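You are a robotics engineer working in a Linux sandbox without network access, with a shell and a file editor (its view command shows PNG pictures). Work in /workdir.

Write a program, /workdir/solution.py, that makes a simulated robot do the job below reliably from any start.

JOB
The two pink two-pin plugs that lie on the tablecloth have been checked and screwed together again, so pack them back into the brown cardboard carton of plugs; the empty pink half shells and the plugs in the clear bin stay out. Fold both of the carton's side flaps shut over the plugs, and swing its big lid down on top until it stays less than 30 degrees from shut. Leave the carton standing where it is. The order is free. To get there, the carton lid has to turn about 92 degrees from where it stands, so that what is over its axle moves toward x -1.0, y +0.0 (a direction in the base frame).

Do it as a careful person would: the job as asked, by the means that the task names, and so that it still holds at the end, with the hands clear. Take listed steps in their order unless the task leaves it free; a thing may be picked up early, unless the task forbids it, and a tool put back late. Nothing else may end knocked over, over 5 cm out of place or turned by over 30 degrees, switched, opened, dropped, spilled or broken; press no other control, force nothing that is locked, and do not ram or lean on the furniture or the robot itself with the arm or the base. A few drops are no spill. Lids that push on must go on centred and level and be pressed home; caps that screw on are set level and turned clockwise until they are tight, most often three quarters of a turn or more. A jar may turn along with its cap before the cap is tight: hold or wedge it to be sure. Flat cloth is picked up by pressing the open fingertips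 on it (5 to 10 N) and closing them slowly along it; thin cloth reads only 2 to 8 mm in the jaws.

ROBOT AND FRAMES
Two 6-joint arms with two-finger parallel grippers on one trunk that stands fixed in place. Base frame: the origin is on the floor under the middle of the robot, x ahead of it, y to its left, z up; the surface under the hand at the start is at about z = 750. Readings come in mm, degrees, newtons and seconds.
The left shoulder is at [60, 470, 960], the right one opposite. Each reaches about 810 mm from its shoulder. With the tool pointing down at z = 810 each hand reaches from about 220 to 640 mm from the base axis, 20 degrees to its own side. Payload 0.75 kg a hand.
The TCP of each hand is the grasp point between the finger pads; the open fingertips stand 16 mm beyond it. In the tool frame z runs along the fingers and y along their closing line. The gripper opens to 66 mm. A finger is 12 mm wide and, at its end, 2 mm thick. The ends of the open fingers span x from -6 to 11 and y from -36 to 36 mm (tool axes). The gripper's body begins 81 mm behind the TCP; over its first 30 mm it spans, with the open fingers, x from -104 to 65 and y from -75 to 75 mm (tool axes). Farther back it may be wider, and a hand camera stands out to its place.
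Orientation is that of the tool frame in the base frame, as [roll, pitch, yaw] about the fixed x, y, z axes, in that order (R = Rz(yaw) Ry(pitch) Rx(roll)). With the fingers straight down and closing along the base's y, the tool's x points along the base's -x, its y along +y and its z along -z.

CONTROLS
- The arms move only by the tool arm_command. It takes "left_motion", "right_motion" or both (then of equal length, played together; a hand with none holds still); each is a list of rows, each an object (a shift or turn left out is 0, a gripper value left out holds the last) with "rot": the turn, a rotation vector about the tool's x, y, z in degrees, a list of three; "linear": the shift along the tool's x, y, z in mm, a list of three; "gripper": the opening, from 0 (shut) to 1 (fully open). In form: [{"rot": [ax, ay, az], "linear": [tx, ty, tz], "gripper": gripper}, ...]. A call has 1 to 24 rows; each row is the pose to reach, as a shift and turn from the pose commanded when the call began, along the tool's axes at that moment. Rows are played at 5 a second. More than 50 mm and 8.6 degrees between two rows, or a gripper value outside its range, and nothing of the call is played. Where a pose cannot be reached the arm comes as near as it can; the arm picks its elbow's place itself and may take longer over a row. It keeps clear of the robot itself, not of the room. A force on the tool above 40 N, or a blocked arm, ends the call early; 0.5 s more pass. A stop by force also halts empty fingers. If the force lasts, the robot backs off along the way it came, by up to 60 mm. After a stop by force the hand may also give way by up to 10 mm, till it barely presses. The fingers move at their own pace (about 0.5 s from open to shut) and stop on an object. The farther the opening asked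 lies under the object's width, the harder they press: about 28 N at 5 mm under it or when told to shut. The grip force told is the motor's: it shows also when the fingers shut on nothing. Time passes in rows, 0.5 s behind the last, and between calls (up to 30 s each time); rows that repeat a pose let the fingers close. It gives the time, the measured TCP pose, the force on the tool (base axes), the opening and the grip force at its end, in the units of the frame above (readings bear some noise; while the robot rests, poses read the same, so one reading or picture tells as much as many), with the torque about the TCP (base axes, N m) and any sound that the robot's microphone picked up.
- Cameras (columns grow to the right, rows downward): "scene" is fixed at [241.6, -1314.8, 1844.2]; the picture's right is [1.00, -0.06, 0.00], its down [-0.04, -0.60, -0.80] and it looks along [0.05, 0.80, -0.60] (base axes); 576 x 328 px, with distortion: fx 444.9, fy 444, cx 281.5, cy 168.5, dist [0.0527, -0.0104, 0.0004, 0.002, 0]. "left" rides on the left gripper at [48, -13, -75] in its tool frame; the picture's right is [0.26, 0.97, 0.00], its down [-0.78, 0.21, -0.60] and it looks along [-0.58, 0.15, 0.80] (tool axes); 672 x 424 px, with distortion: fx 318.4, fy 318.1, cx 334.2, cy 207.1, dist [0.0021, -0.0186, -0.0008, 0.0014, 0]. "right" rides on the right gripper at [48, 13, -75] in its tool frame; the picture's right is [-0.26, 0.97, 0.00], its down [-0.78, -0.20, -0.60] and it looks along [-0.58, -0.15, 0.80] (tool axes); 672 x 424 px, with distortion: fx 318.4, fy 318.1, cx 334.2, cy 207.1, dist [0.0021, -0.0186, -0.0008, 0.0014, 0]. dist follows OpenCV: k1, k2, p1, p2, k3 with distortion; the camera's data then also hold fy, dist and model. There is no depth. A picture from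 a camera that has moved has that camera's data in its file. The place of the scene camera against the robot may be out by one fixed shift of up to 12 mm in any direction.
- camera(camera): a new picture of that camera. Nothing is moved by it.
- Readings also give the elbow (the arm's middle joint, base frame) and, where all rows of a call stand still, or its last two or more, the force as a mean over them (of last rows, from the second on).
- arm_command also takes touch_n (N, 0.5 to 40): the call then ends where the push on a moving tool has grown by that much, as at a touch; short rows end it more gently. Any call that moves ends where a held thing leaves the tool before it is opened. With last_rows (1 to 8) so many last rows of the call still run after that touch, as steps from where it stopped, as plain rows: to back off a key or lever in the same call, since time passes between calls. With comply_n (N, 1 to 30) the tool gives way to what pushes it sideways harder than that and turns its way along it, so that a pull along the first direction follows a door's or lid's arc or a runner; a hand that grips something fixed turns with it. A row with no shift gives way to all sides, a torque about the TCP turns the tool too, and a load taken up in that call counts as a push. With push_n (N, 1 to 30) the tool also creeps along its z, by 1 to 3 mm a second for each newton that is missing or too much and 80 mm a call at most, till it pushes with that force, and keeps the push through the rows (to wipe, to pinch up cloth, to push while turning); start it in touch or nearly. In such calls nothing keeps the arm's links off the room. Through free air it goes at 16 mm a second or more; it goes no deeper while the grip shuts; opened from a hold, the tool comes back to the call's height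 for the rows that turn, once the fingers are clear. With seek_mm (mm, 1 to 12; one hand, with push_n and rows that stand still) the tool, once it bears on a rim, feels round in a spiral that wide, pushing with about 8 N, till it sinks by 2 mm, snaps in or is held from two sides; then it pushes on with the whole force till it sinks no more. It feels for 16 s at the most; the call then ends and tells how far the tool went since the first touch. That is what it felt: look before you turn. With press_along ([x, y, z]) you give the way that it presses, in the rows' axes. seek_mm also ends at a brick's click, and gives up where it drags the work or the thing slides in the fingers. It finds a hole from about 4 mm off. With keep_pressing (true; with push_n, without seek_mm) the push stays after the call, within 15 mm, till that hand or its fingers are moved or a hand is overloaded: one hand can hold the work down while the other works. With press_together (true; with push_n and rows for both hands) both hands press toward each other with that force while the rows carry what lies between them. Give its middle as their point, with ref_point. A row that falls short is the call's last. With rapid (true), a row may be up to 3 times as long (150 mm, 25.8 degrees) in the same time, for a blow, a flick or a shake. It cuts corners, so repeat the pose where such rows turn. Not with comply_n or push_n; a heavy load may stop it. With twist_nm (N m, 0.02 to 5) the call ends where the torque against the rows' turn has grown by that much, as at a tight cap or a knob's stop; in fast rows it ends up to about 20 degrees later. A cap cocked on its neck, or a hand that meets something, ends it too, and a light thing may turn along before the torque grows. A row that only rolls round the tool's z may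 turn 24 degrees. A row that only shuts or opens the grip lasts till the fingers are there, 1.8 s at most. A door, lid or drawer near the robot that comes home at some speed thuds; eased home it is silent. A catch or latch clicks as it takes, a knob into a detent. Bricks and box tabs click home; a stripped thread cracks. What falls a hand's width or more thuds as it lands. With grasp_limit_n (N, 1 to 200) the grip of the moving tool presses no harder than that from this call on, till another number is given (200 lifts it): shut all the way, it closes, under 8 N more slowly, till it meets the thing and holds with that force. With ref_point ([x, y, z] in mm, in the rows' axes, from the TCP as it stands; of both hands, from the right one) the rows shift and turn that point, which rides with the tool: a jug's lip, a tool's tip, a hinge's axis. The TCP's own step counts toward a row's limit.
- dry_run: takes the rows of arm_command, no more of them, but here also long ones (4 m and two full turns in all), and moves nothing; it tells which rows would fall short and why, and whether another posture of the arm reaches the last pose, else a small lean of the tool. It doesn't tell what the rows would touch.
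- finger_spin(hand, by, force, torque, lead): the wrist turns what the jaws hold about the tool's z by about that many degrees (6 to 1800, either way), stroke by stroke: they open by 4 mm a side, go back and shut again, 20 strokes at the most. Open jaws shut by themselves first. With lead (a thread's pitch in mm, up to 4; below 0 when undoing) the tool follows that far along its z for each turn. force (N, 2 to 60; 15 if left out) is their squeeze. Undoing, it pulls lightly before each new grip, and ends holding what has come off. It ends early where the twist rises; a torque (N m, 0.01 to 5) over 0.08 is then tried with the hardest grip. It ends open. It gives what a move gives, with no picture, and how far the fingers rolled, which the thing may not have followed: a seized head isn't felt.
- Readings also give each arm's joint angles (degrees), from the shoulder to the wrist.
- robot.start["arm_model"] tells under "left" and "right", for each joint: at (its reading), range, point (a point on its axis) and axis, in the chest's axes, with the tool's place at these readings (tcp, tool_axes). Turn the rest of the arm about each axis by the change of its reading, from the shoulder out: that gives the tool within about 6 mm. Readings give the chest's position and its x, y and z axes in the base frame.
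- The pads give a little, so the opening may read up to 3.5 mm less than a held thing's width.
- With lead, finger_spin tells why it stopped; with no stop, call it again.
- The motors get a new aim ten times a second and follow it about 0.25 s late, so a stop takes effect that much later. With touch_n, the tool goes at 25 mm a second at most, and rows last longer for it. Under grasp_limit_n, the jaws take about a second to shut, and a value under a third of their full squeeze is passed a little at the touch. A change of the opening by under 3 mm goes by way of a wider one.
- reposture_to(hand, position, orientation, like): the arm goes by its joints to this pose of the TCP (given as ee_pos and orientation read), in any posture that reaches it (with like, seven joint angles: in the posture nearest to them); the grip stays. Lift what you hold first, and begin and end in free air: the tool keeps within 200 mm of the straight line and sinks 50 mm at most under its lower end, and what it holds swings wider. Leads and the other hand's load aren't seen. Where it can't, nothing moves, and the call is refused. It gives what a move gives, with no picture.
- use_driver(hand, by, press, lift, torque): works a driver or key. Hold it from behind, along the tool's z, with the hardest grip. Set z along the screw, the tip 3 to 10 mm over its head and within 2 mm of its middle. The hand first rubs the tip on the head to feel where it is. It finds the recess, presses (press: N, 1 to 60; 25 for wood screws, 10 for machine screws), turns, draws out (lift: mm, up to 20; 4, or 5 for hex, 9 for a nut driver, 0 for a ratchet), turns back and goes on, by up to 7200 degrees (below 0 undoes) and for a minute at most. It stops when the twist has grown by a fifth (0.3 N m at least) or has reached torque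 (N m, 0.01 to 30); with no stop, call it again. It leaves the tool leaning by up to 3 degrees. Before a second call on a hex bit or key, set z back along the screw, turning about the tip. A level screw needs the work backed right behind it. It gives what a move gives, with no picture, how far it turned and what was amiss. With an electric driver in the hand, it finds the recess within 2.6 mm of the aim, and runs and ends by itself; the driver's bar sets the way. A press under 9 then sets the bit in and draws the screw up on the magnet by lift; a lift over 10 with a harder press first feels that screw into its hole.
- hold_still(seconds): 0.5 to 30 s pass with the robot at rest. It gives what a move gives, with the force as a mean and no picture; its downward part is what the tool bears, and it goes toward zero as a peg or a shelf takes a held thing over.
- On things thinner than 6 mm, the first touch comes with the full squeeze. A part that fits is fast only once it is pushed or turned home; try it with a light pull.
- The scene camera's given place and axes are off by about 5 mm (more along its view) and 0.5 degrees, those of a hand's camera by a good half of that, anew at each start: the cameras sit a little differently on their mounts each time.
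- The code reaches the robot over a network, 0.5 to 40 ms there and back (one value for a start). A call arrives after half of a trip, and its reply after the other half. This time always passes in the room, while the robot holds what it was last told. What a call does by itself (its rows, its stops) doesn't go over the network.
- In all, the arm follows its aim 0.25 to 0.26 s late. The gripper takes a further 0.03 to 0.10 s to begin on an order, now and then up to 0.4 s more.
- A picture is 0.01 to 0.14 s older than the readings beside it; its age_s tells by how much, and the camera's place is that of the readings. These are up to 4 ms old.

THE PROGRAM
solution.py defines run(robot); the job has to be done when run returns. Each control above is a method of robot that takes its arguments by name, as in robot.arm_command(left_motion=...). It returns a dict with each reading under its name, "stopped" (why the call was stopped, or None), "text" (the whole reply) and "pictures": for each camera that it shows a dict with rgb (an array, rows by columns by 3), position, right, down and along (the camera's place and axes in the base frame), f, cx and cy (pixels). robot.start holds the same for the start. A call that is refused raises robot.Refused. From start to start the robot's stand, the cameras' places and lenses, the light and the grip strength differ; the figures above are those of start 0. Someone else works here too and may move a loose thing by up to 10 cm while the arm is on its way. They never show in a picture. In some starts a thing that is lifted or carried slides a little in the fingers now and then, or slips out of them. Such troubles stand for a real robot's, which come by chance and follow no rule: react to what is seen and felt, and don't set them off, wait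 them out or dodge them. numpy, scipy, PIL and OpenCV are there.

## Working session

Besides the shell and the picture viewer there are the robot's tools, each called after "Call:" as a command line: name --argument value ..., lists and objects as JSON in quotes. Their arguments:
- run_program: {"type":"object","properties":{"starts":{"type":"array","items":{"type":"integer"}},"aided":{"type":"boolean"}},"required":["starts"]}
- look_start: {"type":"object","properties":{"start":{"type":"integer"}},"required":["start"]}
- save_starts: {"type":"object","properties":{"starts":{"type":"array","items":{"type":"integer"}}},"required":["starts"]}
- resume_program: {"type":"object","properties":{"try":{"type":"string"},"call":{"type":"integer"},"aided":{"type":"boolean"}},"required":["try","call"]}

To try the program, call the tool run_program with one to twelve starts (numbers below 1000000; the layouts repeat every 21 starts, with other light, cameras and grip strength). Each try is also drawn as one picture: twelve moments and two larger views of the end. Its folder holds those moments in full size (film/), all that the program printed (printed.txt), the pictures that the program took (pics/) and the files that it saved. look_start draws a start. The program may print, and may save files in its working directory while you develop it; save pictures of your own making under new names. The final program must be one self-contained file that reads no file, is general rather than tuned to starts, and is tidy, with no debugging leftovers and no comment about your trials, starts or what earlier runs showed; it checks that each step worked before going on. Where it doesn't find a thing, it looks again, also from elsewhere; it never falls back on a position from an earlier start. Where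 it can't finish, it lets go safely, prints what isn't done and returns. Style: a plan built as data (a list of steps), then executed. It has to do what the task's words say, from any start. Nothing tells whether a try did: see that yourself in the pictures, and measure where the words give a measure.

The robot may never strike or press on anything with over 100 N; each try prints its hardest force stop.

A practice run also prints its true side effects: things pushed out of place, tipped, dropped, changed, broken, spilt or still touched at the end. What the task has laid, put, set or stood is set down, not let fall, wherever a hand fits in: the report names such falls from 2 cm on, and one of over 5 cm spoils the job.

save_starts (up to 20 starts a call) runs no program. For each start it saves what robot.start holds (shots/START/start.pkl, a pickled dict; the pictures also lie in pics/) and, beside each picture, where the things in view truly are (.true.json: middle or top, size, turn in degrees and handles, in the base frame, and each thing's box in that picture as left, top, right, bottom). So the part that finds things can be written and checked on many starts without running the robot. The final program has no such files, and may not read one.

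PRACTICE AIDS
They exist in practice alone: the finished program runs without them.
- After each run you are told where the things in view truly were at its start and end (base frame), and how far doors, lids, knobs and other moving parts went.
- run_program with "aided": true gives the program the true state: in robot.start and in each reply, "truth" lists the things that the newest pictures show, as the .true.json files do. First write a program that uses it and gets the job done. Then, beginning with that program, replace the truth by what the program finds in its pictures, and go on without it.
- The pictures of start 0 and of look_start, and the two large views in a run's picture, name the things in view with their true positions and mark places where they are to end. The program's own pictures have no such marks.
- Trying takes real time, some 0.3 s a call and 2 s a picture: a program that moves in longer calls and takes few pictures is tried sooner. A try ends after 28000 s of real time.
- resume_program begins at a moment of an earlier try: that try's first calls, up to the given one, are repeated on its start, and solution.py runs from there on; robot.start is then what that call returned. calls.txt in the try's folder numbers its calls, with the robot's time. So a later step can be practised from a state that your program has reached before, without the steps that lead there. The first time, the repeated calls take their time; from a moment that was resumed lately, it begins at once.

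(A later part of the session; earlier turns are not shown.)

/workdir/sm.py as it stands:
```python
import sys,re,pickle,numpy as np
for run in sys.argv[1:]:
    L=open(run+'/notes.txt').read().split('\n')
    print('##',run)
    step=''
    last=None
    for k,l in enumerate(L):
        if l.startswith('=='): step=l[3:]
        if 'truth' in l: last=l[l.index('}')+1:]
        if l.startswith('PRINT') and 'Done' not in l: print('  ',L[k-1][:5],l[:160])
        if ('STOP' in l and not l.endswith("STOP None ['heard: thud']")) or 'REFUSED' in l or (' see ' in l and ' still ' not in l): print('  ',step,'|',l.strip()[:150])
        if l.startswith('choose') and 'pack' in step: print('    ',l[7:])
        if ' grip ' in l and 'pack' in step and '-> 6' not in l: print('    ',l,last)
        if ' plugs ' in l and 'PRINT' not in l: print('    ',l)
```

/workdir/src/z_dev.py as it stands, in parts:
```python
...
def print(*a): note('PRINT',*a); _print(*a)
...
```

Call:
run_program --starts '[24,25,26,27,28,29,30,31]' --aided true

```text
start 24: the program ran to its end; ended at 180 s after 103 calls; force stops 0; side effects: none; picture: runs/011_start24/film.png
truly, at the start (base frame, mm): upper-row plug middle [450.0, -272.0, 754.0], turned 0.0 degrees; upper-row plug middle [350.0, -272.0, 754.0], turned 0.0 degrees; narrow carton flap middle [454.0, -147.0, 863.0], turned to 103.2 degrees (shut 0.0, open 120.0); wide carton flap middle [453.0, 49.0, 868.0], turned to 105.4 degrees (shut 0.0, open 120.0); carton lid middle [528.0, -47.0, 900.0], turned to 106.6 degrees (shut 0.0, open 150.0); carton lock tab middle [391.0, -59.0, 843.0], turned to 165.1 degrees (shut 0.0, open 120.0); new pink plug middle [429.0, 18.0, 795.0], turned -90.0 degrees; new pink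 plug middle [429.0, -10.0, 795.0], turned -90.0 degrees; new pink plug middle [429.0, -38.0, 795.0], turned -90.0 degrees; new pink plug middle [430.0, -124.0, 795.0], turned -90.0 degrees; new pink plug middle [430.0, -66.0, 795.0], turned -90.0 degrees; new pink plug middle [430.0, -95.0, 795.0], turned -90.0 degrees; plug cover middle [350.0, -272.0, 762.0], turned 0.0 degrees; plug pin middle [344.0, -249.0, 757.0], turned 0.0 degrees; plug pin middle [356.0, -249.0, 757.0], turned 0.0 degrees; cardboard divider middle [453.0, -51.0, 786.0], turned -90.0 degrees
truly, at the end (base frame, mm): upper-row plug middle [434.0, -78.0, 807.0], turned -89.0 degrees; narrow carton flap middle [456.0, -119.0, 842.0], turned to -0.0 degrees (shut 0.0, open 120.0); wide carton flap middle [455.0, 16.0, 842.0], turned to -0.0 degrees (shut 0.0, open 120.0); carton lid middle [455.0, -47.0, 858.0], turned to 13.3 degrees (shut 0.0, open 150.0); carton lock tab middle [392.0, -58.0, 843.0], turned to 165.1 degrees (shut 0.0, open 120.0); new pink plug middle [431.0, -123.0, 795.0], turned -90.0 degrees; new pink plug middle [431.0, 20.0, 795.0], turned -89.0 degrees; plug cover middle [434.0, -78.0, 815.0], turned -89.0 degrees; plug cover middle [433.0, -25.0, 815.0], turned -91.0 degrees; new pink plug middle [431.0, -94.0, 795.0], turned -90.0 degrees; new pink plug middle [431.0, -10.0, 795.0], turned -90.0 degrees; plug pin middle [457.0, -84.0, 809.0], turned -89.0 degrees; plug pin middle [457.0, -72.0, 809.0], turned -89.0 degrees; new pink plug middle [431.0, -66.0, 795.0], turned -90.0 degrees; new pink plug middle [431.0, -37.0, 795.0], turned -90.0 degrees; cardboard divider middle [455.0, -50.0, 786.0], turned -90.0 degrees
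truly, parts that move: narrow carton flap turns from 0 (shut) to 120 (open) degrees: 103.2 at the start, -0 to 103.2 on the way, -0 at the end; wide carton flap turns from 0 (shut) to 120 (open) degrees: 105.4 at the start, -0 to 105.4 on the way, -0 at the end; carton lid turns from 0 (shut) to 150 (open) degrees: 106.6 at the start, 13.1 to 106.7 on the way, 13.3 at the end; carton lock tab turns from 0 (shut) to 120 (open) degrees: 165.1 at the start, 165.1 to 165.1 on the way, 165.1 at the end
Done: both plugs are packed, the flaps are folded and the lid is shut.

start 25: the program ran to its end; ended at 178 s after 100 calls; force stops 0; side effects: none; picture: runs/011_start25/film.png
truly, at the start (base frame, mm): upper-row plug middle [450.0, -222.0, 754.0], turned 0.0 degrees; upper-row plug middle [350.0, -222.0, 754.0], turned 0.0 degrees; narrow carton flap middle [454.0, -97.0, 863.0], turned to 103.2 degrees (shut 0.0, open 120.0); wide carton flap middle [453.0, 99.0, 868.0], turned to 105.4 degrees (shut 0.0, open 120.0); carton lid middle [528.0, 2.0, 900.0], turned to 106.6 degrees (shut 0.0, open 150.0); carton lock tab middle [391.0, -9.0, 843.0], turned to 165.1 degrees (shut 0.0, open 120.0); new pink plug middle [429.0, 68.0, 795.0], turned -90.0 degrees; new pink plug middle [429.0, 40.0, 795.0], turned -90.0 degrees; new pink plug middle [429.0, 12.0, 795.0], turned -90.0 degrees; new pink plug middle [430.0, -16.0, 795.0], turned -90.0 degrees; new pink plug middle [430.0, -74.0, 795.0], turned -90.0 degrees; new pink plug middle [430.0, -45.0, 795.0], turned -90.0 degrees; plug cover middle [350.0, -222.0, 762.0], turned 0.0 degrees; plug pin middle [344.0, -199.0, 757.0], turned 0.0 degrees; cardboard divider middle [453.0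, -1.0, 786.0], turned -90.0 degrees; plug carton middle [454.0, 0.0, 796.0], turned -90.0 degrees
truly, at the end (base frame, mm): upper-row plug middle [431.0, -30.0, 807.0], turned -89.0 degrees; narrow carton flap middle [455.0, -70.0, 842.0], turned to -0.0 degrees (shut 0.0, open 120.0); wide carton flap middle [454.0, 64.0, 842.0], turned to -0.0 degrees (shut 0.0, open 120.0); carton lid middle [454.0, 2.0, 858.0], turned to 13.3 degrees (shut 0.0, open 150.0); carton lock tab middle [392.0, -10.0, 843.0], turned to 165.1 degrees (shut 0.0, open 120.0); new pink plug middle [430.0, 68.0, 795.0], turned -90.0 degrees; new pink plug middle [431.0, -74.0, 795.0], turned -90.0 degrees; plug cover middle [436.0, 22.0, 815.0], turned -90.0 degrees; plug cover middle [431.0, -30.0, 815.0], turned -89.0 degrees; new pink plug middle [430.0, 40.0, 795.0], turned -90.0 degrees; new pink plug middle [430.0, -45.0, 795.0], turned -90.0 degrees; new pink plug middle [430.0, 12.0, 795.0], turned -90.0 degrees; new pink plug middle [430.0, -17.0, 795.0], turned -90.0 degrees; plug carton middle [455.0, -1.0, 796.0], turned -90.0 degrees
truly, parts that move: narrow carton flap turns from 0 (shut) to 120 (open) degrees: 103.2 at the start, -0 to 103.2 on the way, -0 at the end; wide carton flap turns from 0 (shut) to 120 (open) degrees: 105.4 at the start, -0 to 105.4 on the way, -0 at the end; carton lid turns from 0 (shut) to 150 (open) degrees: 106.6 at the start, 13.1 to 106.7 on the way, 13.3 at the end; carton lock tab turns from 0 (shut) to 120 (open) degrees: 165.1 at the start, 165.1 to 165.1 on the way, 165.1 at the end
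Done: both plugs are packed, the flaps are folded and the lid is shut.

start 26: the program ran to its end; ended at 181 s after 99 calls; force stops 0; side effects: none; picture: runs/011_start26/film.png
truly, at the start (base frame, mm): upper-row plug middle [450.0, -172.0, 754.0], turned 0.0 degrees; upper-row plug middle [350.0, -172.0, 754.0], turned 0.0 degrees; narrow carton flap middle [454.0, -47.0, 863.0], turned to 103.2 degrees (shut 0.0, open 120.0); wide carton flap middle [453.0, 149.0, 868.0], turned to 105.4 degrees (shut 0.0, open 120.0); carton lid middle [528.0, 53.0, 900.0], turned to 106.6 degrees (shut 0.0, open 150.0); carton lock tab middle [391.0, 41.0, 843.0], turned to 165.1 degrees (shut 0.0, open 120.0); new pink plug middle [429.0, 118.0, 795.0], turned -90.0 degrees; new pink plug middle [429.0, 90.0, 795.0], turned -90.0 degrees; new pink plug middle [430.0, -24.0, 795.0], turned -90.0 degrees; new pink plug middle [429.0, 62.0, 795.0], turned -90.0 degrees; plug cover middle [350.0, -172.0, 762.0], turned 0.0 degrees; plug pin middle [344.0, -149.0, 757.0], turned 0.0 degrees; new pink plug middle [430.0, 34.0, 795.0], turned -90.0 degrees; new pink plug middle [430.0, 5.0, 795.0], turned -90.0 degrees; plug pin middle [356.0, -149.0, 757.0], turned 0.0 degrees; cardboard divider middle [453.0, 49.0, 786.0], turned -90.0 degrees
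truly, at the end (base frame, mm): upper-row plug middle [432.0, 18.0, 807.0], turned -90.0 degrees; narrow carton flap middle [455.0, -20.0, 842.0], turned to -0.0 degrees (shut 0.0, open 120.0); wide carton flap middle [454.0, 114.0, 842.0], turned to -0.0 degrees (shut 0.0, open 120.0); carton lid middle [454.0, 52.0, 858.0], turned to 13.3 degrees (shut 0.0, open 150.0); carton lock tab middle [391.0, 40.0, 843.0], turned to 165.1 degrees (shut 0.0, open 120.0); new pink plug middle [430.0, 118.0, 795.0], turned -90.0 degrees; new pink plug middle [430.0, -24.0, 795.0], turned -90.0 degrees; plug cover middle [432.0, 18.0, 815.0], turned -90.0 degrees; new pink plug middle [430.0, 90.0, 795.0], turned -90.0 degrees; new pink plug middle [430.0, 5.0, 795.0], turned -90.0 degrees; new pink plug middle [431.0, 63.0, 795.0], turned -90.0 degrees; new pink plug middle [430.0, 33.0, 795.0], turned -90.0 degrees; plug carton middle [455.0, 49.0, 796.0], turned -90.0 degrees
truly, parts that move: narrow carton flap turns from 0 (shut) to 120 (open) degrees: 103.2 at the start, -0 to 103.2 on the way, -0 at the end; wide carton flap turns from 0 (shut) to 120 (open) degrees: 105.4 at the start, -0 to 105.4 on the way, -0 at the end; carton lid turns from 0 (shut) to 150 (open) degrees: 106.6 at the start, 13.1 to 106.7 on the way, 13.3 at the end; carton lock tab turns from 0 (shut) to 120 (open) degrees: 165.1 at the start, 165.1 to 165.1 on the way, 165.1 at the end
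Done: both plugs are packed, the flaps are folded and the lid is shut.

start 27: the program ran to its end; ended at 180 s after 101 calls; force stops 0; side effects: none; picture: runs/011_start27/film.png
truly, at the start (base frame, mm): upper-row plug middle [450.0, -272.0, 754.0], turned 0.0 degrees; plug carton top [454.0, -50.0, 752.0], turned -90.0 degrees; upper-row plug middle [350.0, -272.0, 754.0], turned 0.0 degrees; narrow carton flap middle [454.0, -147.0, 863.0], turned to 103.2 degrees (shut 0.0, open 120.0); wide carton flap middle [453.0, 49.0, 868.0], turned to 105.4 degrees (shut 0.0, open 120.0); carton lid middle [528.0, -47.0, 900.0], turned to 106.6 degrees (shut 0.0, open 150.0); carton lock tab middle [391.0, -59.0, 843.0], turned to 165.1 degrees (shut 0.0, open 120.0); plug cover middle [350.0, -272.0, 762.0], turned 0.0 degrees; plug pin middle [344.0, -249.0, 757.0], turned 0.0 degrees; new pink plug middle [429.0, 18.0, 795.0], turned -90.0 degrees; plug pin middle [356.0, -249.0, 757.0], turned 0.0 degrees; new pink plug middle [430.0, -124.0, 795.0], turned -90.0 degrees; new pink plug middle [429.0, -10.0, 795.0], turned -90.0 degrees; new pink plug middle [430.0, -95.0, 795.0], turned -90.0 degrees; plug cover middle [450.0, -272.0, 762.0], turned 0.0 degrees; new pink plug middle [429.0, -38.0, 795.0], turned -90.0 degrees
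truly, at the end (base frame, mm): upper-row plug middle [431.0, -78.0, 807.0], turned -90.0 degrees; narrow carton flap middle [456.0, -119.0, 842.0], turned to -0.0 degrees (shut 0.0, open 120.0); wide carton flap middle [455.0, 15.0, 842.0], turned to -0.0 degrees (shut 0.0, open 120.0); carton lid middle [455.0, -47.0, 858.0], turned to 13.3 degrees (shut 0.0, open 150.0); carton lock tab middle [392.0, -58.0, 843.0], turned to 165.1 degrees (shut 0.0, open 120.0); new pink plug middle [431.0, -123.0, 795.0], turned -90.0 degrees; plug cover middle [431.0, -78.0, 815.0], turned -90.0 degrees; new pink plug middle [431.0, 19.0, 795.0], turned -90.0 degrees; new pink plug middle [431.0, -93.0, 795.0], turned -90.0 degrees; new pink plug middle [431.0, -9.0, 795.0], turned -90.0 degrees; plug pin middle [454.0, -72.0, 809.0], turned -90.0 degrees; new pink plug middle [431.0, -65.0, 795.0], turned -90.0 degrees; new pink plug middle [431.0, -37.0, 795.0], turned -90.0 degrees; plug cover middle [470.0, -24.0, 807.0], turned -89.0 degrees; cardboard divider middle [455.0, -50.0, 786.0], turned -90.0 degrees; plug carton middle [456.0, -49.0, 796.0], turned -90.0 degrees
truly, parts that move: narrow carton flap turns from 0 (shut) to 120 (open) degrees: 103.2 at the start, -0 to 103.2 on the way, -0 at the end; wide carton flap turns from 0 (shut) to 120 (open) degrees: 105.4 at the start, -0 to 105.4 on the way, -0 at the end; carton lid turns from 0 (shut) to 150 (open) degrees: 106.6 at the start, 13.1 to 106.7 on the way, 13.3 at the end; carton lock tab turns from 0 (shut) to 120 (open) degrees: 165.1 at the start, 165.1 to 165.1 on the way, 165.1 at the end
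Done: both plugs are packed, the flaps are folded and the lid is shut.

start 28: the program ran to its end; ended at 174 s after 99 calls; force stops 0; side effects: none; picture: runs/011_start28/film.png
truly, at the start (base frame, mm): upper-row plug middle [450.0, -222.0, 754.0], turned 0.0 degrees; upper-row plug middle [350.0, -222.0, 754.0], turned 0.0 degrees; narrow carton flap middle [454.0, -97.0, 863.0], turned to 103.2 degrees (shut 0.0, open 120.0); wide carton flap middle [453.0, 99.0, 868.0], turned to 105.4 degrees (shut 0.0, open 120.0); carton lid middle [528.0, 3.0, 900.0], turned to 106.6 degrees (shut 0.0, open 150.0); carton lock tab middle [391.0, -9.0, 843.0], turned to 165.1 degrees (shut 0.0, open 120.0); new pink plug middle [429.0, 68.0, 795.0], turned -90.0 degrees; new pink plug middle [429.0, 40.0, 795.0], turned -90.0 degrees; new pink plug middle [430.0, -74.0, 795.0], turned -90.0 degrees; new pink plug middle [429.0, 12.0, 795.0], turned -90.0 degrees; new pink plug middle [430.0, -45.0, 795.0], turned -90.0 degrees; new pink plug middle [430.0, -16.0, 795.0], turned -90.0 degrees; plug pin middle [344.0, -199.0, 757.0], turned 0.0 degrees; plug cover middle [350.0, -222.0, 762.0], turned 0.0 degrees; plug pin middle [356.0, -199.0, 757.0], turned 0.0 degrees; case screw middle [350.0, -220.0, 758.0], turned 0.0 degrees
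truly, at the end (base frame, mm): upper-row plug middle [433.0, -30.0, 807.0], turned -89.0 degrees; upper-row plug middle [431.0, 25.0, 807.0], turned -89.0 degrees; narrow carton flap middle [456.0, -70.0, 842.0], turned to -0.0 degrees (shut 0.0, open 120.0); wide carton flap middle [455.0, 64.0, 842.0], turned to -0.0 degrees (shut 0.0, open 120.0); carton lid middle [455.0, 2.0, 858.0], turned to 13.3 degrees (shut 0.0, open 150.0); carton lock tab middle [392.0, -10.0, 843.0], turned to 165.1 degrees (shut 0.0, open 120.0); new pink plug middle [431.0, 68.0, 795.0], turned -90.0 degrees; plug cover middle [431.0, 25.0, 815.0], turned -89.0 degrees; new pink plug middle [431.0, -75.0, 795.0], turned -90.0 degrees; plug cover middle [433.0, -30.0, 815.0], turned -89.0 degrees; new pink plug middle [431.0, 40.0, 795.0], turned -90.0 degrees; new pink plug middle [431.0, -46.0, 795.0], turned -90.0 degrees; new pink plug middle [431.0, 12.0, 795.0], turned -90.0 degrees; new pink plug middle [431.0, -18.0, 795.0], turned -90.0 degrees; plug carton middle [456.0, -1.0, 796.0], turned -90.0 degrees
truly, parts that move: narrow carton flap turns from 0 (shut) to 120 (open) degrees: 103.2 at the start, -0 to 103.2 on the way, -0 at the end; wide carton flap turns from 0 (shut) to 120 (open) degrees: 105.4 at the start, -0 to 105.4 on the way, -0 at the end; carton lid turns from 0 (shut) to 150 (open) degrees: 106.6 at the start, 13.1 to 106.7 on the way, 13.3 at the end; carton lock tab turns from 0 (shut) to 120 (open) degrees: 165.1 at the start, 165.1 to 165.1 on the way, 165.1 at the end
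Done: both plugs are packed, the flaps are folded and the lid is shut.

start 29: the program ran to its end; ended at 179 s after 100 calls; force stops 0; side effects: none; picture: runs/011_start29/film.png
truly, at the start (base frame, mm): upper-row plug middle [450.0, -172.0, 754.0], turned 0.0 degrees; upper-row plug middle [350.0, -172.0, 754.0], turned 0.0 degrees; narrow carton flap middle [454.0, -47.0, 863.0], turned to 103.2 degrees (shut 0.0, open 120.0); wide carton flap middle [453.0, 149.0, 868.0], turned to 105.4 degrees (shut 0.0, open 120.0); carton lid middle [528.0, 53.0, 900.0], turned to 106.6 degrees (shut 0.0, open 150.0); carton lock tab middle [391.0, 41.0, 843.0], turned to 165.1 degrees (shut 0.0, open 120.0); new pink plug middle [429.0, 118.0, 795.0], turned -90.0 degrees; new pink plug middle [429.0, 90.0, 795.0], turned -90.0 degrees; new pink plug middle [429.0, 62.0, 795.0], turned -90.0 degrees; new pink plug middle [430.0, -24.0, 795.0], turned -90.0 degrees; plug cover middle [350.0, -172.0, 762.0], turned 0.0 degrees; new pink plug middle [430.0, 34.0, 795.0], turned -90.0 degrees; plug pin middle [344.0, -149.0, 757.0], turned 0.0 degrees; plug pin middle [356.0, -149.0, 757.0], turned 0.0 degrees; new pink plug middle [430.0, 5.0, 795.0], turned -90.0 degrees; cardboard divider middle [453.0, 49.0, 786.0], turned -90.0 degrees
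truly, at the end (base frame, mm): upper-row plug middle [432.0, -1.0, 807.0], turned -89.0 degrees; narrow carton flap middle [455.0, -20.0, 842.0], turned to -0.0 degrees (shut 0.0, open 120.0); wide carton flap middle [454.0, 114.0, 842.0], turned to -0.0 degrees (shut 0.0, open 120.0); carton lid middle [454.0, 52.0, 858.0], turned to 13.3 degrees (shut 0.0, open 150.0); carton lock tab middle [392.0, 41.0, 843.0], turned to 165.1 degrees (shut 0.0, open 120.0); plug cover middle [432.0, -1.0, 815.0], turned -89.0 degrees; new pink plug middle [430.0, 118.0, 795.0], turned -90.0 degrees; new pink plug middle [431.0, -24.0, 795.0], turned -90.0 degrees; new pink plug middle [430.0, 90.0, 795.0], turned -90.0 degrees; new pink plug middle [431.0, 5.0, 795.0], turned -90.0 degrees; new pink plug middle [430.0, 62.0, 795.0], turned -90.0 degrees; new pink plug middle [430.0, 34.0, 795.0], turned -91.0 degrees; plug carton middle [455.0, 49.0, 796.0], turned -90.0 degrees
truly, parts that move: narrow carton flap turns from 0 (shut) to 120 (open) degrees: 103.2 at the start, -0 to 121 on the way, -0 at the end; wide carton flap turns from 0 (shut) to 120 (open) degrees: 105.4 at the start, -0 to 105.4 on the way, -0 at the end; carton lid turns from 0 (shut) to 150 (open) degrees: 106.6 at the start, 13.1 to 106.7 on the way, 13.3 at the end; carton lock tab turns from 0 (shut) to 120 (open) degrees: 165.1 at the start, 165.1 to 165.1 on the way, 165.1 at the end
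Done: both plugs are packed, the flaps are folded and the lid is shut.

start 30: the program ran to its end; ended at 178 s after 101 calls; force stops 0; side effects: none; picture: runs/011_start30/film.png
truly, at the start (base frame, mm): upper-row plug middle [450.0, -272.0, 754.0], turned 0.0 degrees; upper-row plug middle [350.0, -272.0, 754.0], turned 0.0 degrees; narrow carton flap middle [454.0, -147.0, 863.0], turned to 103.2 degrees (shut 0.0, open 120.0); wide carton flap middle [453.0, 49.0, 868.0], turned to 105.4 degrees (shut 0.0, open 120.0); carton lid middle [528.0, -47.0, 900.0], turned to 106.6 degrees (shut 0.0, open 150.0); carton lock tab middle [391.0, -59.0, 843.0], turned to 165.1 degrees (shut 0.0, open 120.0); new pink plug middle [429.0, 18.0, 795.0], turned -90.0 degrees; new pink plug middle [429.0, -10.0, 795.0], turned -90.0 degrees; new pink plug middle [429.0, -38.0, 795.0], turned -90.0 degrees; new pink plug middle [430.0, -66.0, 795.0], turned -90.0 degrees; new pink plug middle [430.0, -95.0, 795.0], turned -90.0 degrees; cardboard divider middle [453.0, -51.0, 786.0], turned -90.0 degrees; plug carton middle [454.0, -50.0, 796.0], turned -90.0 degrees; new pink plug middle [430.0, -124.0, 795.0], turned -90.0 degrees; plug cover middle [350.0, -272.0, 762.0], turned 0.0 degrees; plug pin middle [344.0, -249.0, 757.0], turned 0.0 degrees
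truly, at the end (base frame, mm): upper-row plug middle [434.0, -79.0, 807.0], turned -90.0 degrees; upper-row plug middle [432.0, -23.0, 807.0], turned -90.0 degrees; narrow carton flap middle [456.0, -118.0, 842.0], turned to -0.0 degrees (shut 0.0, open 120.0); wide carton flap middle [455.0, 16.0, 842.0], turned to -0.0 degrees (shut 0.0, open 120.0); carton lid middle [455.0, -46.0, 858.0], turned to 13.3 degrees (shut 0.0, open 150.0); carton lock tab middle [392.0, -58.0, 843.0], turned to 165.1 degrees (shut 0.0, open 120.0); new pink plug middle [431.0, -123.0, 795.0], turned -90.0 degrees; new pink plug middle [431.0, 20.0, 795.0], turned -90.0 degrees; plug cover middle [434.0, -79.0, 815.0], turned -90.0 degrees; plug cover middle [432.0, -23.0, 815.0], turned -90.0 degrees; new pink plug middle [431.0, -95.0, 795.0], turned -91.0 degrees; new pink plug middle [431.0, -10.0, 795.0], turned -90.0 degrees; plug pin middle [456.0, -73.0, 809.0], turned -90.0 degrees; new pink plug middle [431.0, -67.0, 795.0], turned -90.0 degrees; new pink plug middle [431.0, -37.0, 795.0], turned -90.0 degrees; cardboard divider middle [455.0, -49.0, 786.0], turned -90.0 degrees
truly, parts that move: narrow carton flap turns from 0 (shut) to 120 (open) degrees: 103.2 at the start, -0 to 103.2 on the way, -0 at the end; wide carton flap turns from 0 (shut) to 120 (open) degrees: 105.4 at the start, -0 to 105.4 on the way, -0 at the end; carton lid turns from 0 (shut) to 150 (open) degrees: 106.6 at the start, 13.1 to 106.7 on the way, 13.3 at the end; carton lock tab turns from 0 (shut) to 120 (open) degrees: 165.1 at the start, 165.1 to 165.1 on the way, 165.1 at the end
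Done: both plugs are packed, the flaps are folded and the lid is shut.

start 31: the program ran to its end; ended at 181 s after 102 calls; force stops 0; side effects: none; picture: runs/011_start31/film.png
truly, at the start (base frame, mm): upper-row plug middle [450.0, -222.0, 754.0], turned 0.0 degrees; upper-row plug middle [350.0, -222.0, 754.0], turned 0.0 degrees; narrow carton flap middle [454.0, -97.0, 863.0], turned to 103.2 degrees (shut 0.0, open 120.0); wide carton flap middle [453.0, 99.0, 868.0], turned to 105.4 degrees (shut 0.0, open 120.0); carton lid middle [528.0, 2.0, 900.0], turned to 106.6 degrees (shut 0.0, open 150.0); carton lock tab middle [391.0, -9.0, 843.0], turned to 165.1 degrees (shut 0.0, open 120.0); new pink plug middle [429.0, 68.0, 795.0], turned -90.0 degrees; plug cover middle [350.0, -222.0, 762.0], turned 0.0 degrees; new pink plug middle [429.0, 40.0, 795.0], turned -90.0 degrees; plug pin middle [344.0, -199.0, 757.0], turned 0.0 degrees; plug pin middle [356.0, -199.0, 757.0], turned 0.0 degrees; new pink plug middle [429.0, 12.0, 795.0], turned -90.0 degrees; new pink plug middle [430.0, -74.0, 795.0], turned -90.0 degrees; new pink plug middle [430.0, -16.0, 795.0], turned -90.0 degrees; new pink plug middle [430.0, -45.0, 795.0], turned -90.0 degrees; plug cover middle [450.0, -222.0, 762.0], turned 0.0 degrees
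truly, at the end (base frame, mm): upper-row plug middle [432.0, -27.0, 807.0], turned -89.0 degrees; narrow carton flap middle [456.0, -70.0, 842.0], turned to -0.0 degrees (shut 0.0, open 120.0); wide carton flap middle [454.0, 65.0, 842.0], turned to -0.0 degrees (shut 0.0, open 120.0); carton lid middle [455.0, 2.0, 858.0], turned to 13.3 degrees (shut 0.0, open 150.0); carton lock tab middle [392.0, -9.0, 843.0], turned to 165.1 degrees (shut 0.0, open 120.0); new pink plug middle [431.0, -74.0, 795.0], turned -90.0 degrees; new pink plug middle [430.0, 68.0, 795.0], turned -90.0 degrees; plug cover middle [432.0, -27.0, 815.0], turned -89.0 degrees; plug cover middle [433.0, 23.0, 815.0], turned -91.0 degrees; new pink plug middle [431.0, -45.0, 795.0], turned -90.0 degrees; new pink plug middle [431.0, 41.0, 795.0], turned -90.0 degrees; new pink plug middle [431.0, -16.0, 795.0], turned -90.0 degrees; new pink plug middle [431.0, 12.0, 795.0], turned -90.0 degrees; plug carton middle [455.0, 0.0, 796.0], turned -90.0 degrees
truly, parts that move: narrow carton flap turns from 0 (shut) to 120 (open) degrees: 103.2 at the start, -0 to 103.2 on the way, -0 at the end; wide carton flap turns from 0 (shut) to 120 (open) degrees: 105.4 at the start, -0 to 105.4 on the way, -0 at the end; carton lid turns from 0 (shut) to 150 (open) degrees: 106.6 at the start, 13.1 to 106.7 on the way, 13.3 at the end; carton lock tab turns from 0 (shut) to 120 (open) degrees: 165.1 at the start, 165.1 to 165.1 on the way, 165.1 at the end
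Done: both plugs are packed, the flaps are folded and the lid is shut.
```

```bash
cd /workdir && python3 sm.py runs/011_start{24,25,26,27,28,29,30,31} | grep -v "cost 0.0 gap 66" | sed 's/\[\[5.*\]\]\[(/[(/' | cut -c1-150; grep -n -A14 "pack the second" runs/011_start29/notes.txt | head -0; sed -n '/pack the second/,/fold the wide/p' runs/011_start29/notes.txt | sed "s/'wide f.*}//" | cut -c1-200 | tail -32
```

```text
## runs/011_start24
     #32 plugs [(0.64, 28, [352, -268], 90), (0.59, 28, [452, -267], 90)]
     #34 plugs [(0.69, 28, [351, -269], 90), (0.11, 28, [442, -273], -76)]
     #39 grip right 0 -> 27.2 [([353.0, -271.0, 763.0], 1.0, 2), ([450.0, -272.0, 762.0], 0.0, 0)]
     right cost 0.0 gap 37 room 8.2 tip(C) [-10.   24.   60.5] z [0.35, -0.0, -0.94] bend 47
     #50 grip right 37 -> 37.4 [([432.0, -25.0, 814.0], -91.0, 0)]
     #53 plugs [(0.21, 28, [672, -298], 116), (0.61, 28, [452, -268], 90)]
     #56 plugs [(0.7, 28, [451, -269], 90)]
     #62 grip right 0 -> 27.0 [([452.0, -271.0, 763.0], 1.0, 2), ([432.0, -26.0, 815.0], -91.0, 0)]
     right cost 0.0 gap 37 room 8.8 tip(C) [ -9.9 -27.9  61.5] z [0.35, -0.0, -0.94] bend 63
     #71 grip right 37 -> 37.1 [([433.0, -78.0, 814.0], -89.0, 0), ([432.0, -26.0, 814.0], -91.0, 0)]
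## runs/011_start25
     #31 plugs [(0.65, 28, [357, -219], 90), (0.56, 28, [458, -218], 90)]
     #33 plugs [(0.67, 28, [357, -219], 90), (0.12, 28, [447, -225], -74)]
     #37 grip right 0 -> 27.2 [([353.0, -222.0, 762.0], 0.0, 2), ([450.0, -222.0, 762.0], 0.0, 0)]
     right cost 2.2 gap 37 room 8.8 tip(C) [-6.2 24.  63.8] z [0.43, -0.01, -0.9] bend 25
     #46 grip right 37 -> 36.9 [([435.0, 24.0, 815.0], -91.0, 0)]
     #49 plugs [(0.18, 28, [679, -238], -154), (0.6, 28, [457, -218], 90)]
     #52 plugs [(0.69, 28, [457, -218], 90)]
     #58 grip right 0 -> 27.1 [([451.0, -221.0, 762.0], 0.0, 0), ([435.0, 22.0, 815.0], -90.0, 0)]
     right cost 0.0 gap 37 room 6.2 tip(C) [-10.5 -27.9  58.2] z [0.35, -0.0, -0.94] bend 47
     #68 grip right 37 -> 36.9 [([431.0, -29.0, 814.0], -89.0, 0), ([435.0, 23.0, 814.0], -90.0, 0)]
## runs/011_start26
     #30 plugs [(0.11, 28, [648, -251], -90), (0.53, 28, [450, -175], 88), (0.61, 28, [350, -175], 90)]
     #32 plugs [(0.13, 28, [440, -177], -80), (0.62, 28, [349, -174], 90)]
     #36 grip right 0 -> 27.3 [([351.0, -171.0, 762.0], 0.0, 1), ([450.0, -172.0, 762.0], 0.0, 0)]
     right cost 6.3 gap 37 room 8.8 tip(C) [ 1.3 18.3 65.3] z [0.42, 0.19, -0.89] bend 25
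     #46 grip right 37 -> 37.1 [([466.0, 70.0, 808.0], -89.0, 24)]
     #49 plugs [(0.18, 28, [669, -196], -152), (0.59, 28, [449, -175], 90)]
     #52 plugs [(0.67, 28, [449, -174], 90)]
     #57 grip right 0 -> 27.1 [([450.0, -172.0, 762.0], 0.0, 1)]
     right cost 0.5 gap 37 room 6.8 tip(C) [-12.1 -32.   60.4] z [0.34, 0.0, -0.94] bend 30
     #67 grip right 37 -> 37.2 [([431.0, 19.0, 815.0], -90.0, 0)]
## runs/011_start27
     #31 plugs [(0.64, 28, [355, -273], 90), (0.56, 28, [455, -272], 90)]
     #33 plugs [(0.66, 28, [354, -272], 90), (0.11, 28, [445, -275], -76)]
     #38 grip right 0 -> 27.0 [([351.0, -271.0, 762.0], 0.0, 1), ([450.0, -272.0, 762.0], 0.0, 0)]
     right cost 1.2 gap 37 room 9.1 tip(C) [-5.6 24.  59.8] z [0.34, 0.0, -0.94] bend 46
     #48 grip right 37 -> 37.1 [([444.0, -25.0, 815.0], -89.0, 18)]
     #51 plugs [(0.18, 28, [673, -289], -152), (0.61, 28, [454, -271], 90)]
     #54 plugs [(0.69, 28, [454, -271], 90)]
     #59 grip right 0 -> 27.0 [([447.0, -271.0, 763.0], -1.0, 2), ([449.0, -25.0, 814.0], -89.0, 18)]
     right cost 0.0 gap 37 room 6.6 tip(C) [-11.2 -28.   59.1] z [0.35, 0.01, -0.94] bend 65
     #69 grip right 37 -> 36.9 [([431.0, -78.0, 814.0], -90.0, 0)]
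## runs/011_start28
     #31 plugs [(0.63, 28, [353, -221], 90), (0.58, 28, [453, -221], 90)]
     #33 plugs [(0.69, 28, [352, -221], 90), (0.09, 28, [453, -230], -156)]
     #39 grip right 0 -> 27.1 [([351.0, -221.0, 762.0], 0.0, 1), ([450.0, -222.0, 762.0], 0.0, 0)]
     right cost 0.0 gap 37 room 9.5 tip(C) [-8.2 24.2 61.5] z [0.35, -0.0, -0.94] bend 21
     #48 grip right 37 -> 36.9 [([430.0, 26.0, 815.0], -89.0, 0)]
     #51 plugs [(0.16, 28, [674, -241], -154), (0.61, 28, [453, -220], 90)]
     #54 plugs [(0.71, 28, [452, -220], 90)]
     #59 grip right 0 -> 27.2 [([453.0, -221.0, 763.0], 1.0, 2), ([430.0, 26.0, 814.0], -89.0, 0)]
     right cost 0.0 gap 37 room 8.0 tip(C) [-10.8 -28.   60.6] z [0.34, -0.0, -0.94] bend 48
     #67 grip right 37 -> 37.1 [([432.0, -29.0, 814.0], -89.0, 0)]
## runs/011_start29
     #31 plugs [(0.64, 28, [357, -170], 90), (0.58, 28, [457, -170], 90)]
     #33 plugs [(0.15, 28, [450, -192], 92), (0.68, 28, [357, -171], 90)]
     #37 grip right 0 -> 26.7 [([349.0, -171.0, 762.0], -1.0, 0), ([450.0, -172.0, 762.0], 0.0, 0)]
     right cost 8.3 gap 37 room 9.6 tip(C) [ 0.  -4.8 63.4] z [0.42, 0.09, -0.9] bend 23
     #48 grip right 37 -> 36.9 [([474.0, 46.0, 805.0], -90.0, 20)]
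     #51 plugs [(0.18, 28, [679, -189], -150), (0.61, 28, [457, -170], 90)]
     #54 plugs [(0.7, 28, [457, -170], 90)]
     #58 grip right 0 -> 27.0 [([450.0, -172.0, 762.0], 0.0, 0), ([474.0, 46.0, 805.0], -90.0, 19)]
     right cost 2.5 gap 37 room 1.3 tip(C) [-11.9 -48.   59.6] z [0.34, 0.0, -0.94] bend 34
     #67 grip right 37 -> 36.9 [([431.0, -1.0, 815.0], -89.0, 0), ([474.0, 46.0, 805.0], -90.0, 19)]
## runs/011_start30
     #31 plugs [(0.64, 28, [356, -275], 90), (0.59, 28, [456, -274], 90)]
     #33 plugs [(0.15, 28, [449, -277], -90), (0.69, 28, [355, -276], 90)]
     #38 grip right 0 -> 27.1 [([351.0, -271.0, 762.0], 0.0, 1), ([450.0, -272.0, 762.0], 0.0, 0)]
     right cost 0.0 gap 37 room 7.9 tip(C) [-10.2  24.   60.8] z [0.35, -0.01, -0.94] bend 48
     #49 grip right 37 -> 37.0 [([431.0, -24.0, 814.0], -89.0, 0)]
     #52 plugs [(0.19, 28, [677, -292], 20), (0.62, 28, [456, -275], 90)]
     #55 plugs [(0.7, 28, [455, -276], 90)]
     #59 grip right 0 -> 27.0 [([451.0, -272.0, 762.0], 0.0, 1), ([431.0, -25.0, 815.0], -89.0, 0)]
     right cost 0.0 gap 37 room 7.9 tip(C) [ -9.9 -27.9  60.2] z [0.35, 0.0, -0.94] bend 65
     #69 grip right 37 -> 36.8 [([433.0, -80.0, 814.0], -90.0, 0), ([431.0, -24.0, 814.0], -90.0, 0)]
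## runs/011_start31
     #31 plugs [(0.63, 28, [352, -222], 90), (0.59, 28, [452, -221], 90)]
     #33 plugs [(0.69, 28, [352, -223], 90), (0.09, 28, [443, -226], -78)]
     #39 grip right 0 -> 27.2 [([354.0, -222.0, 762.0], -2.0, 0), ([450.0, -222.0, 762.0], 0.0, 0)]
     right cost 0.0 gap 37 room 8.5 tip(C) [-10.3  24.1  61.5] z [0.34, -0.01, -0.94] bend 20
     #48 grip right 37 -> 37.0 [([432.0, 24.0, 815.0], -91.0, 0)]
     #51 plugs [(0.19, 28, [672, -250], 120), (0.61, 28, [452, -221], 90)]
     #54 plugs [(0.7, 28, [452, -222], 90)]
     #60 grip right 0 -> 26.9 [([450.0, -221.0, 762.0], 0.0, 0), ([432.0, 24.0, 815.0], -91.0, 0)]
     right cost 0.0 gap 37 room 7.0 tip(C) [-11.1 -27.9  59.8] z [0.34, 0.0, -0.94] bend 48
     #70 grip right 37 -> 36.9 [([431.0, -27.0, 815.0], -90.0, 0), ([432.0, 24.0, 815.0], -91.0, 0)]
      truth {'narrow': 103.2, [[510.0, 50.0, 843.0]][([354.0, -46.0, 1019.0], -94.0, 1), ([474.0, 46.0, 805.0], -90.0, 19)]
      truth {'narrow': 103.2, [[510.0, 50.0, 843.0]][([378.0, 3.0, 884.0], -90.0, 1), ([474.0, 46.0, 805.0], -90.0, 19)]
#62 t111 travel right tip [396.4   4.9 878.4] err [-1.4  1.1 -3. ] q [ 60  36  46 -18  73  70] F [-12.0, -21.2, -1.2]
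#63 see left still q0.94 n217 [1.1 0.5] C [459.5  51.9 749.9   0.3] fit [102.3 110.8 106.7] off [ 0.2 -0.1 -0.4  1.  -0.1  1.9] {'learn': False}
      truth {'narrow': 103.2, [[510.0, 50.0, 843.0]][([430.0, -1.0, 873.0], -89.0, 0), ([474.0, 46.0, 805.0], -90.0, 19)]
#64 t113 line right tip [448.8   1.6 867.5] err [ 0.9 -2.2 -2. ] q [ 56  28  35 -17  76  63] F [-18.0, -26.2, -2.3]
      truth {'narrow': 103.2, [[510.0, 50.0, 843.0]][([430.0, 1.0, 876.0], -90.0, 1), ([474.0, 46.0, 805.0], -90.0, 19)]
#65 t114 settle right tip [448.8   3.7 870.2] err [ 1.  -0.2  0.8] q [ 56  28  34 -16  76  63] F [-17.5, -27.1, -3.3]
      truth {'narrow': 103.2, [[510.0, 50.0, 843.0]][([431.0, -1.0, 815.0], -89.0, 1), ([474.0, 46.0, 805.0], -90.0, 19)]
#66 t116 line right tip [449.6   2.2 809.7] err [ 1.6 -1.7  3.3] q [ 56  25  40 -18  67  66] F [3.8, 5.1, 8.7]
      truth {'narrow': 121.0, [[510.0, 50.0, 843.0]][([431.0, -1.0, 815.0], -89.0, 0), ([474.0, 46.0, 805.0], -90.0, 19)]
#67 grip right 37 -> 36.9
#68 t120 line right tip [445.9   1.5 859.8] err [-1.9 -2.1 -9.6] q [ 56  28  35 -17  76  63] F [-2.3, -4.1, -8.3]
== fold the narrow flap
choose right cost 2.6 gap 0 room 15.1 tip(C) [-30.  -64.5  86. ] z [0.14, 0.26, -0.96] bend 56
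#69 grip right 0 -> 0.0
#72 t127 travel right tip [431.1 -86.5 919.6] err [ 0.8 -0.8  2.7] q [ 43  54  69   7  61 -44] F [-3.5, -4.4, 2.5]
#73 see left still q0.91 n211 [1.7 1. ] C [459.5  51.9 749.9   0.3] fit [105.3 110.8 107. ] off [ 0.2 -0.1 -0.4  1.  -0.1  1.9] {'learn': False}
#74 t129 line right tip [428.3 -87.1 870.6] err [-1.8 -1.3 -1.3] q [ 43  50  73   7  54 -45] F [3.7, 2.8, 6.6]
      truth {'narrow': 20.8, [[510.0, 50.0, 843.0]][([431.0, -1.0, 815.0], -89.0, 0), ([474.0, 46.0, 805.0], -90.0, 19)]
#75 t132 line right tip [429.2 -15.  851.4] err [-0.6 -2.1 -2.4] q [ 49  39  56   5  59 -38] F [-14.1, -17.4, 1.0]
  #76 STOP None ['heard: thud']
      truth {'narrow': -0.0, [[511.0, 50.0, 843.0]][([431.0, -1.0, 815.0], -89.0, 0), ([474.0, 46.0, 805.0], -90.0, 19)]
#76 t135 line right tip [430.1 -11.  844. ] err [0.1 1.7 8.1] q [ 49  38  57   5  57 -38] F [1.8, 1.9, 13.4]
      truth {'narrow': -0.0, [[511.0, 50.0, 843.0]][([431.0, 0.0, 815.0], -89.0, 0), ([474.0, 46.0, 805.0], -89.0, 19)]
#77 t137 line right tip [429.5 -17.3 885.4] err [ -0.3  -4.3 -10.4] q [ 49  41  53   5  64 -37] F [-2.5, -1.4, -9.8]
      truth {'narrow': -0.0, [[511.0, 50.0, 843.0]][([431.0, 0.0, 815.0], -89.0, 0)]
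#78 t140 travel right tip [ 308.4 -129.9 1055.1] err [ 0.4 -0.3 -1.4] q [52 76 74  4 82 -4] F [11.3, 13.1, 4.9]
#79 grip right 66 -> 66.0
      truth {'narrow': -0.0, [[511.0, 50.0, 843.0]][([431.0, 0.0, 815.0], -89.0, 0), ([474.0, 46.0, 805.0], -89.0, 19)]
#80 see right still q0.98 n240 [1.  0.7] C [459.6  51.9 749.7   0.3] fit [  0.  108.6 106.7] off [ 0.7 -0.4 -0.4 -0.8 -2.6 -3.9] {'worked': 0}
== fold the wide flap
```

```bash
cd /workdir && sed -n '/pack the first/,/pack the second/p' runs/011_start27/notes.txt | sed "s/{'narrow.*}//" | cut -c1-170; cat runs/011_start27/calls.txt | sed -n 38,50p | cut -c1-200; ls runs/011_start27; python3 - <<'EOF'
import pickle
log=pickle.load(open('/workdir/runs/011_start27/log.pkl','rb'))
print(log[42][2]['text'][:1500])
EOF
```

```text
== pack the first plug
      truth [[510.0, -50.0, 843.0]][([350.0, -272.0, 762.0], 0.0, 0), ([450.0, -272.0, 762.0], 0.0, 0)]
#30 t54 travel right tip [ 269.1 -282.7  999. ] err [ 0.1 -1.3  2.6] q [ 41  93 103   2  82  23] F [11.2, 8.6, 2.9]
#31 plugs [(0.64, 28, [355, -273], 90), (0.56, 28, [455, -272], 90)]
choose right cost 0.0 gap 66 room 33.1 tip(C) [-104.7 -209.1    7. ] z [0.0, 0.34, -0.94] bend 115
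#32 t58 travel right tip [ 354.2 -309.1  824.8] err [-0.9  1.2  2.7] q [ 16  70 117  32  43 -96] F [3.3, 0.6, 7.3]
#33 plugs [(0.66, 28, [354, -272], 90), (0.11, 28, [445, -275], -76)]
#34 t60 line right tip [ 356.  -257.9  787.5] err [1.5 0.4 2. ] q [ 24  62 114  37  36 -93] F [-11.2, -5.9, 5.4]
#35 t61 settle right tip [ 355.2 -257.6  785.1] err [ 0.7  0.9 -0.4] q [ 24  62 114  36  35 -92] F [3.7, 0.5, 6.4]
#36 t62 line right tip [ 355.  -258.3  770.9] err [0.6 0.1 1.4] q [ 24  59 115  40  33 -97] F [3.4, 0.9, 6.7]
#37 t64 line right tip [ 354.3 -258.7  755.9] err [-0.  -0.3  0.5] q [ 24  57 115  42  31 -99] F [2.0, -0.3, 6.0]
      truth [[510.0, -50.0, 843.0]][([351.0, -271.0, 762.0], 0.0, 1), ([450.0, -272.0, 762.0], 0.0, 0)]
#38 grip right 0 -> 27.0
      truth [[510.0, -50.0, 843.0]][([351.0, -270.0, 793.0], 0.0, 1), ([450.0, -272.0, 762.0], 0.0, 0)]
#39 t67 line right tip [ 354.3 -257.6  785.6] err [-0.1  0.9  0.2] q [ 24  62 114  36  35 -93] F [0.1, -0.1, -10.9]
choose right cost 1.2 gap 37 room 9.1 tip(C) [-5.6 24.  59.8] z [0.34, 0.0, -0.94] bend 46
      truth [[510.0, -50.0, 843.0]][([307.0, -255.0, 927.0], 9.0, 9), ([450.0, -272.0, 762.0], 0.0, 0)]
      truth [[510.0, -50.0, 843.0]][([381.0, -40.0, 931.0], -91.0, 1)]
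      truth [[510.0, -50.0, 843.0]][([383.0, -28.0, 885.0], -89.0, 1)]
#42 t75 travel right tip [398.6 -26.1 879.1] err [-2.9 -0.7 -1.1] q [ 58  42  58 -17  67  66] F [3.5, 3.7, 5.6]
#43 see left still q0.87 n202 [0.3 0.2] C [457.3 -49.2 748.4   0.7] fit [101.8 110.7 106. ] off [ 1.3  0.2  0.2 -2.6 -0.1  0.8] {'learn': False}
      truth [[510.0, -50.0, 843.0]][([439.0, -28.0, 873.0], -90.0, 1)]
#44 t77 line right tip [454.  -26.  866.5] err [ 2.6 -0.6 -1.7] q [ 53  34  46 -16  69  60] F [-17.2, -22.0, -2.4]
      truth [[510.0, -50.0, 843.0]][([438.0, -27.0, 873.0], -89.0, 1)]
      truth [[510.0, -50.0, 843.0]][([435.0, -27.0, 870.0], -89.0, 1)]
#46 t79 settle right tip [450.5 -25.3 862.7] err [-0.8  0.1 -5.5] q [ 54  34  46 -16  69  60] F [15.9, 20.5, -0.2]
      truth [[510.0, -50.0, 843.0]][([439.0, -25.0, 814.0], -89.0, 1)]
#47 t81 line right tip [453.6 -22.8 807.8] err [2.1 2.5 2.5] q [ 54  30  49 -18  62  63] F [7.9, 11.1, 10.7]
      truth [[510.0, -50.0, 843.0]][([444.0, -25.0, 815.0], -89.0, 18)]
#48 grip right 37 -> 37.1
      truth [[510.0, -50.0, 843.0]][([449.0, -25.0, 814.0], -89.0, 18)]
#49 t84 line right tip [452.3 -25.3 858. ] err [  1.    0.3 -10.2] q [ 54  33  45 -16  70  60] F [-0.8, -1.6, -9.3]
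== pack the second plug
38 65.2 s arm_command
39 66.7 s arm_command
40 69.0 s arm_command
41 74.1 s arm_command
42 75.2 s arm_command
43 75.2 s camera
44 76.9 s arm_command
45 77.8 s arm_command
46 78.7 s arm_command
47 81.2 s arm_command
48 82.3 s arm_command
49 84.4 s arm_command
50 87.6 s arm_command
calls.txt
film
film.png
log.pkl
notes.txt
pics
printed.txt
solution.py
clock: 75.2
left_ee_pos: [296.7, 133.0, 1079.5]
left_orientation: [179.1, 13.3, 120.3]
left_force: [1.2, -1.7, -0.3]
left_torque: [-0.02, 0.06, -0.01]
left_finger_gap: 66.1
left_grip_force: 0.0
left_joint angles: [54.8, 1.2, 0.0, 85.8, 0.2, 79.6, -4.8]
left_elbow: [99.8, 415.0, 1259.7]
right_ee_pos: [393.0, -35.8, 894.6]
right_orientation: [-179.3, 18.1, 177.8]
right_force: [3.5, 3.7, 5.6]
right_torque: [-0.3, 0.28, -0.15]
right_finger_gap: 27.0
right_grip_force: 31.9
right_joint angles: [58.3, 36.7, 0.0, 68.8, -17.4, 67.0, 66.3]
right_elbow: [182.8, -278.1, 1164.8]
right joints allow a turn about the tool's z of: [110.0, -240.0]
chest position: [-0.1, -0.1, 960.1]
chest axes: [[1.0, 0.0, 0.0], [0.0, 1.0, 0.0], [0.0, 0.0, 1.0]]
```

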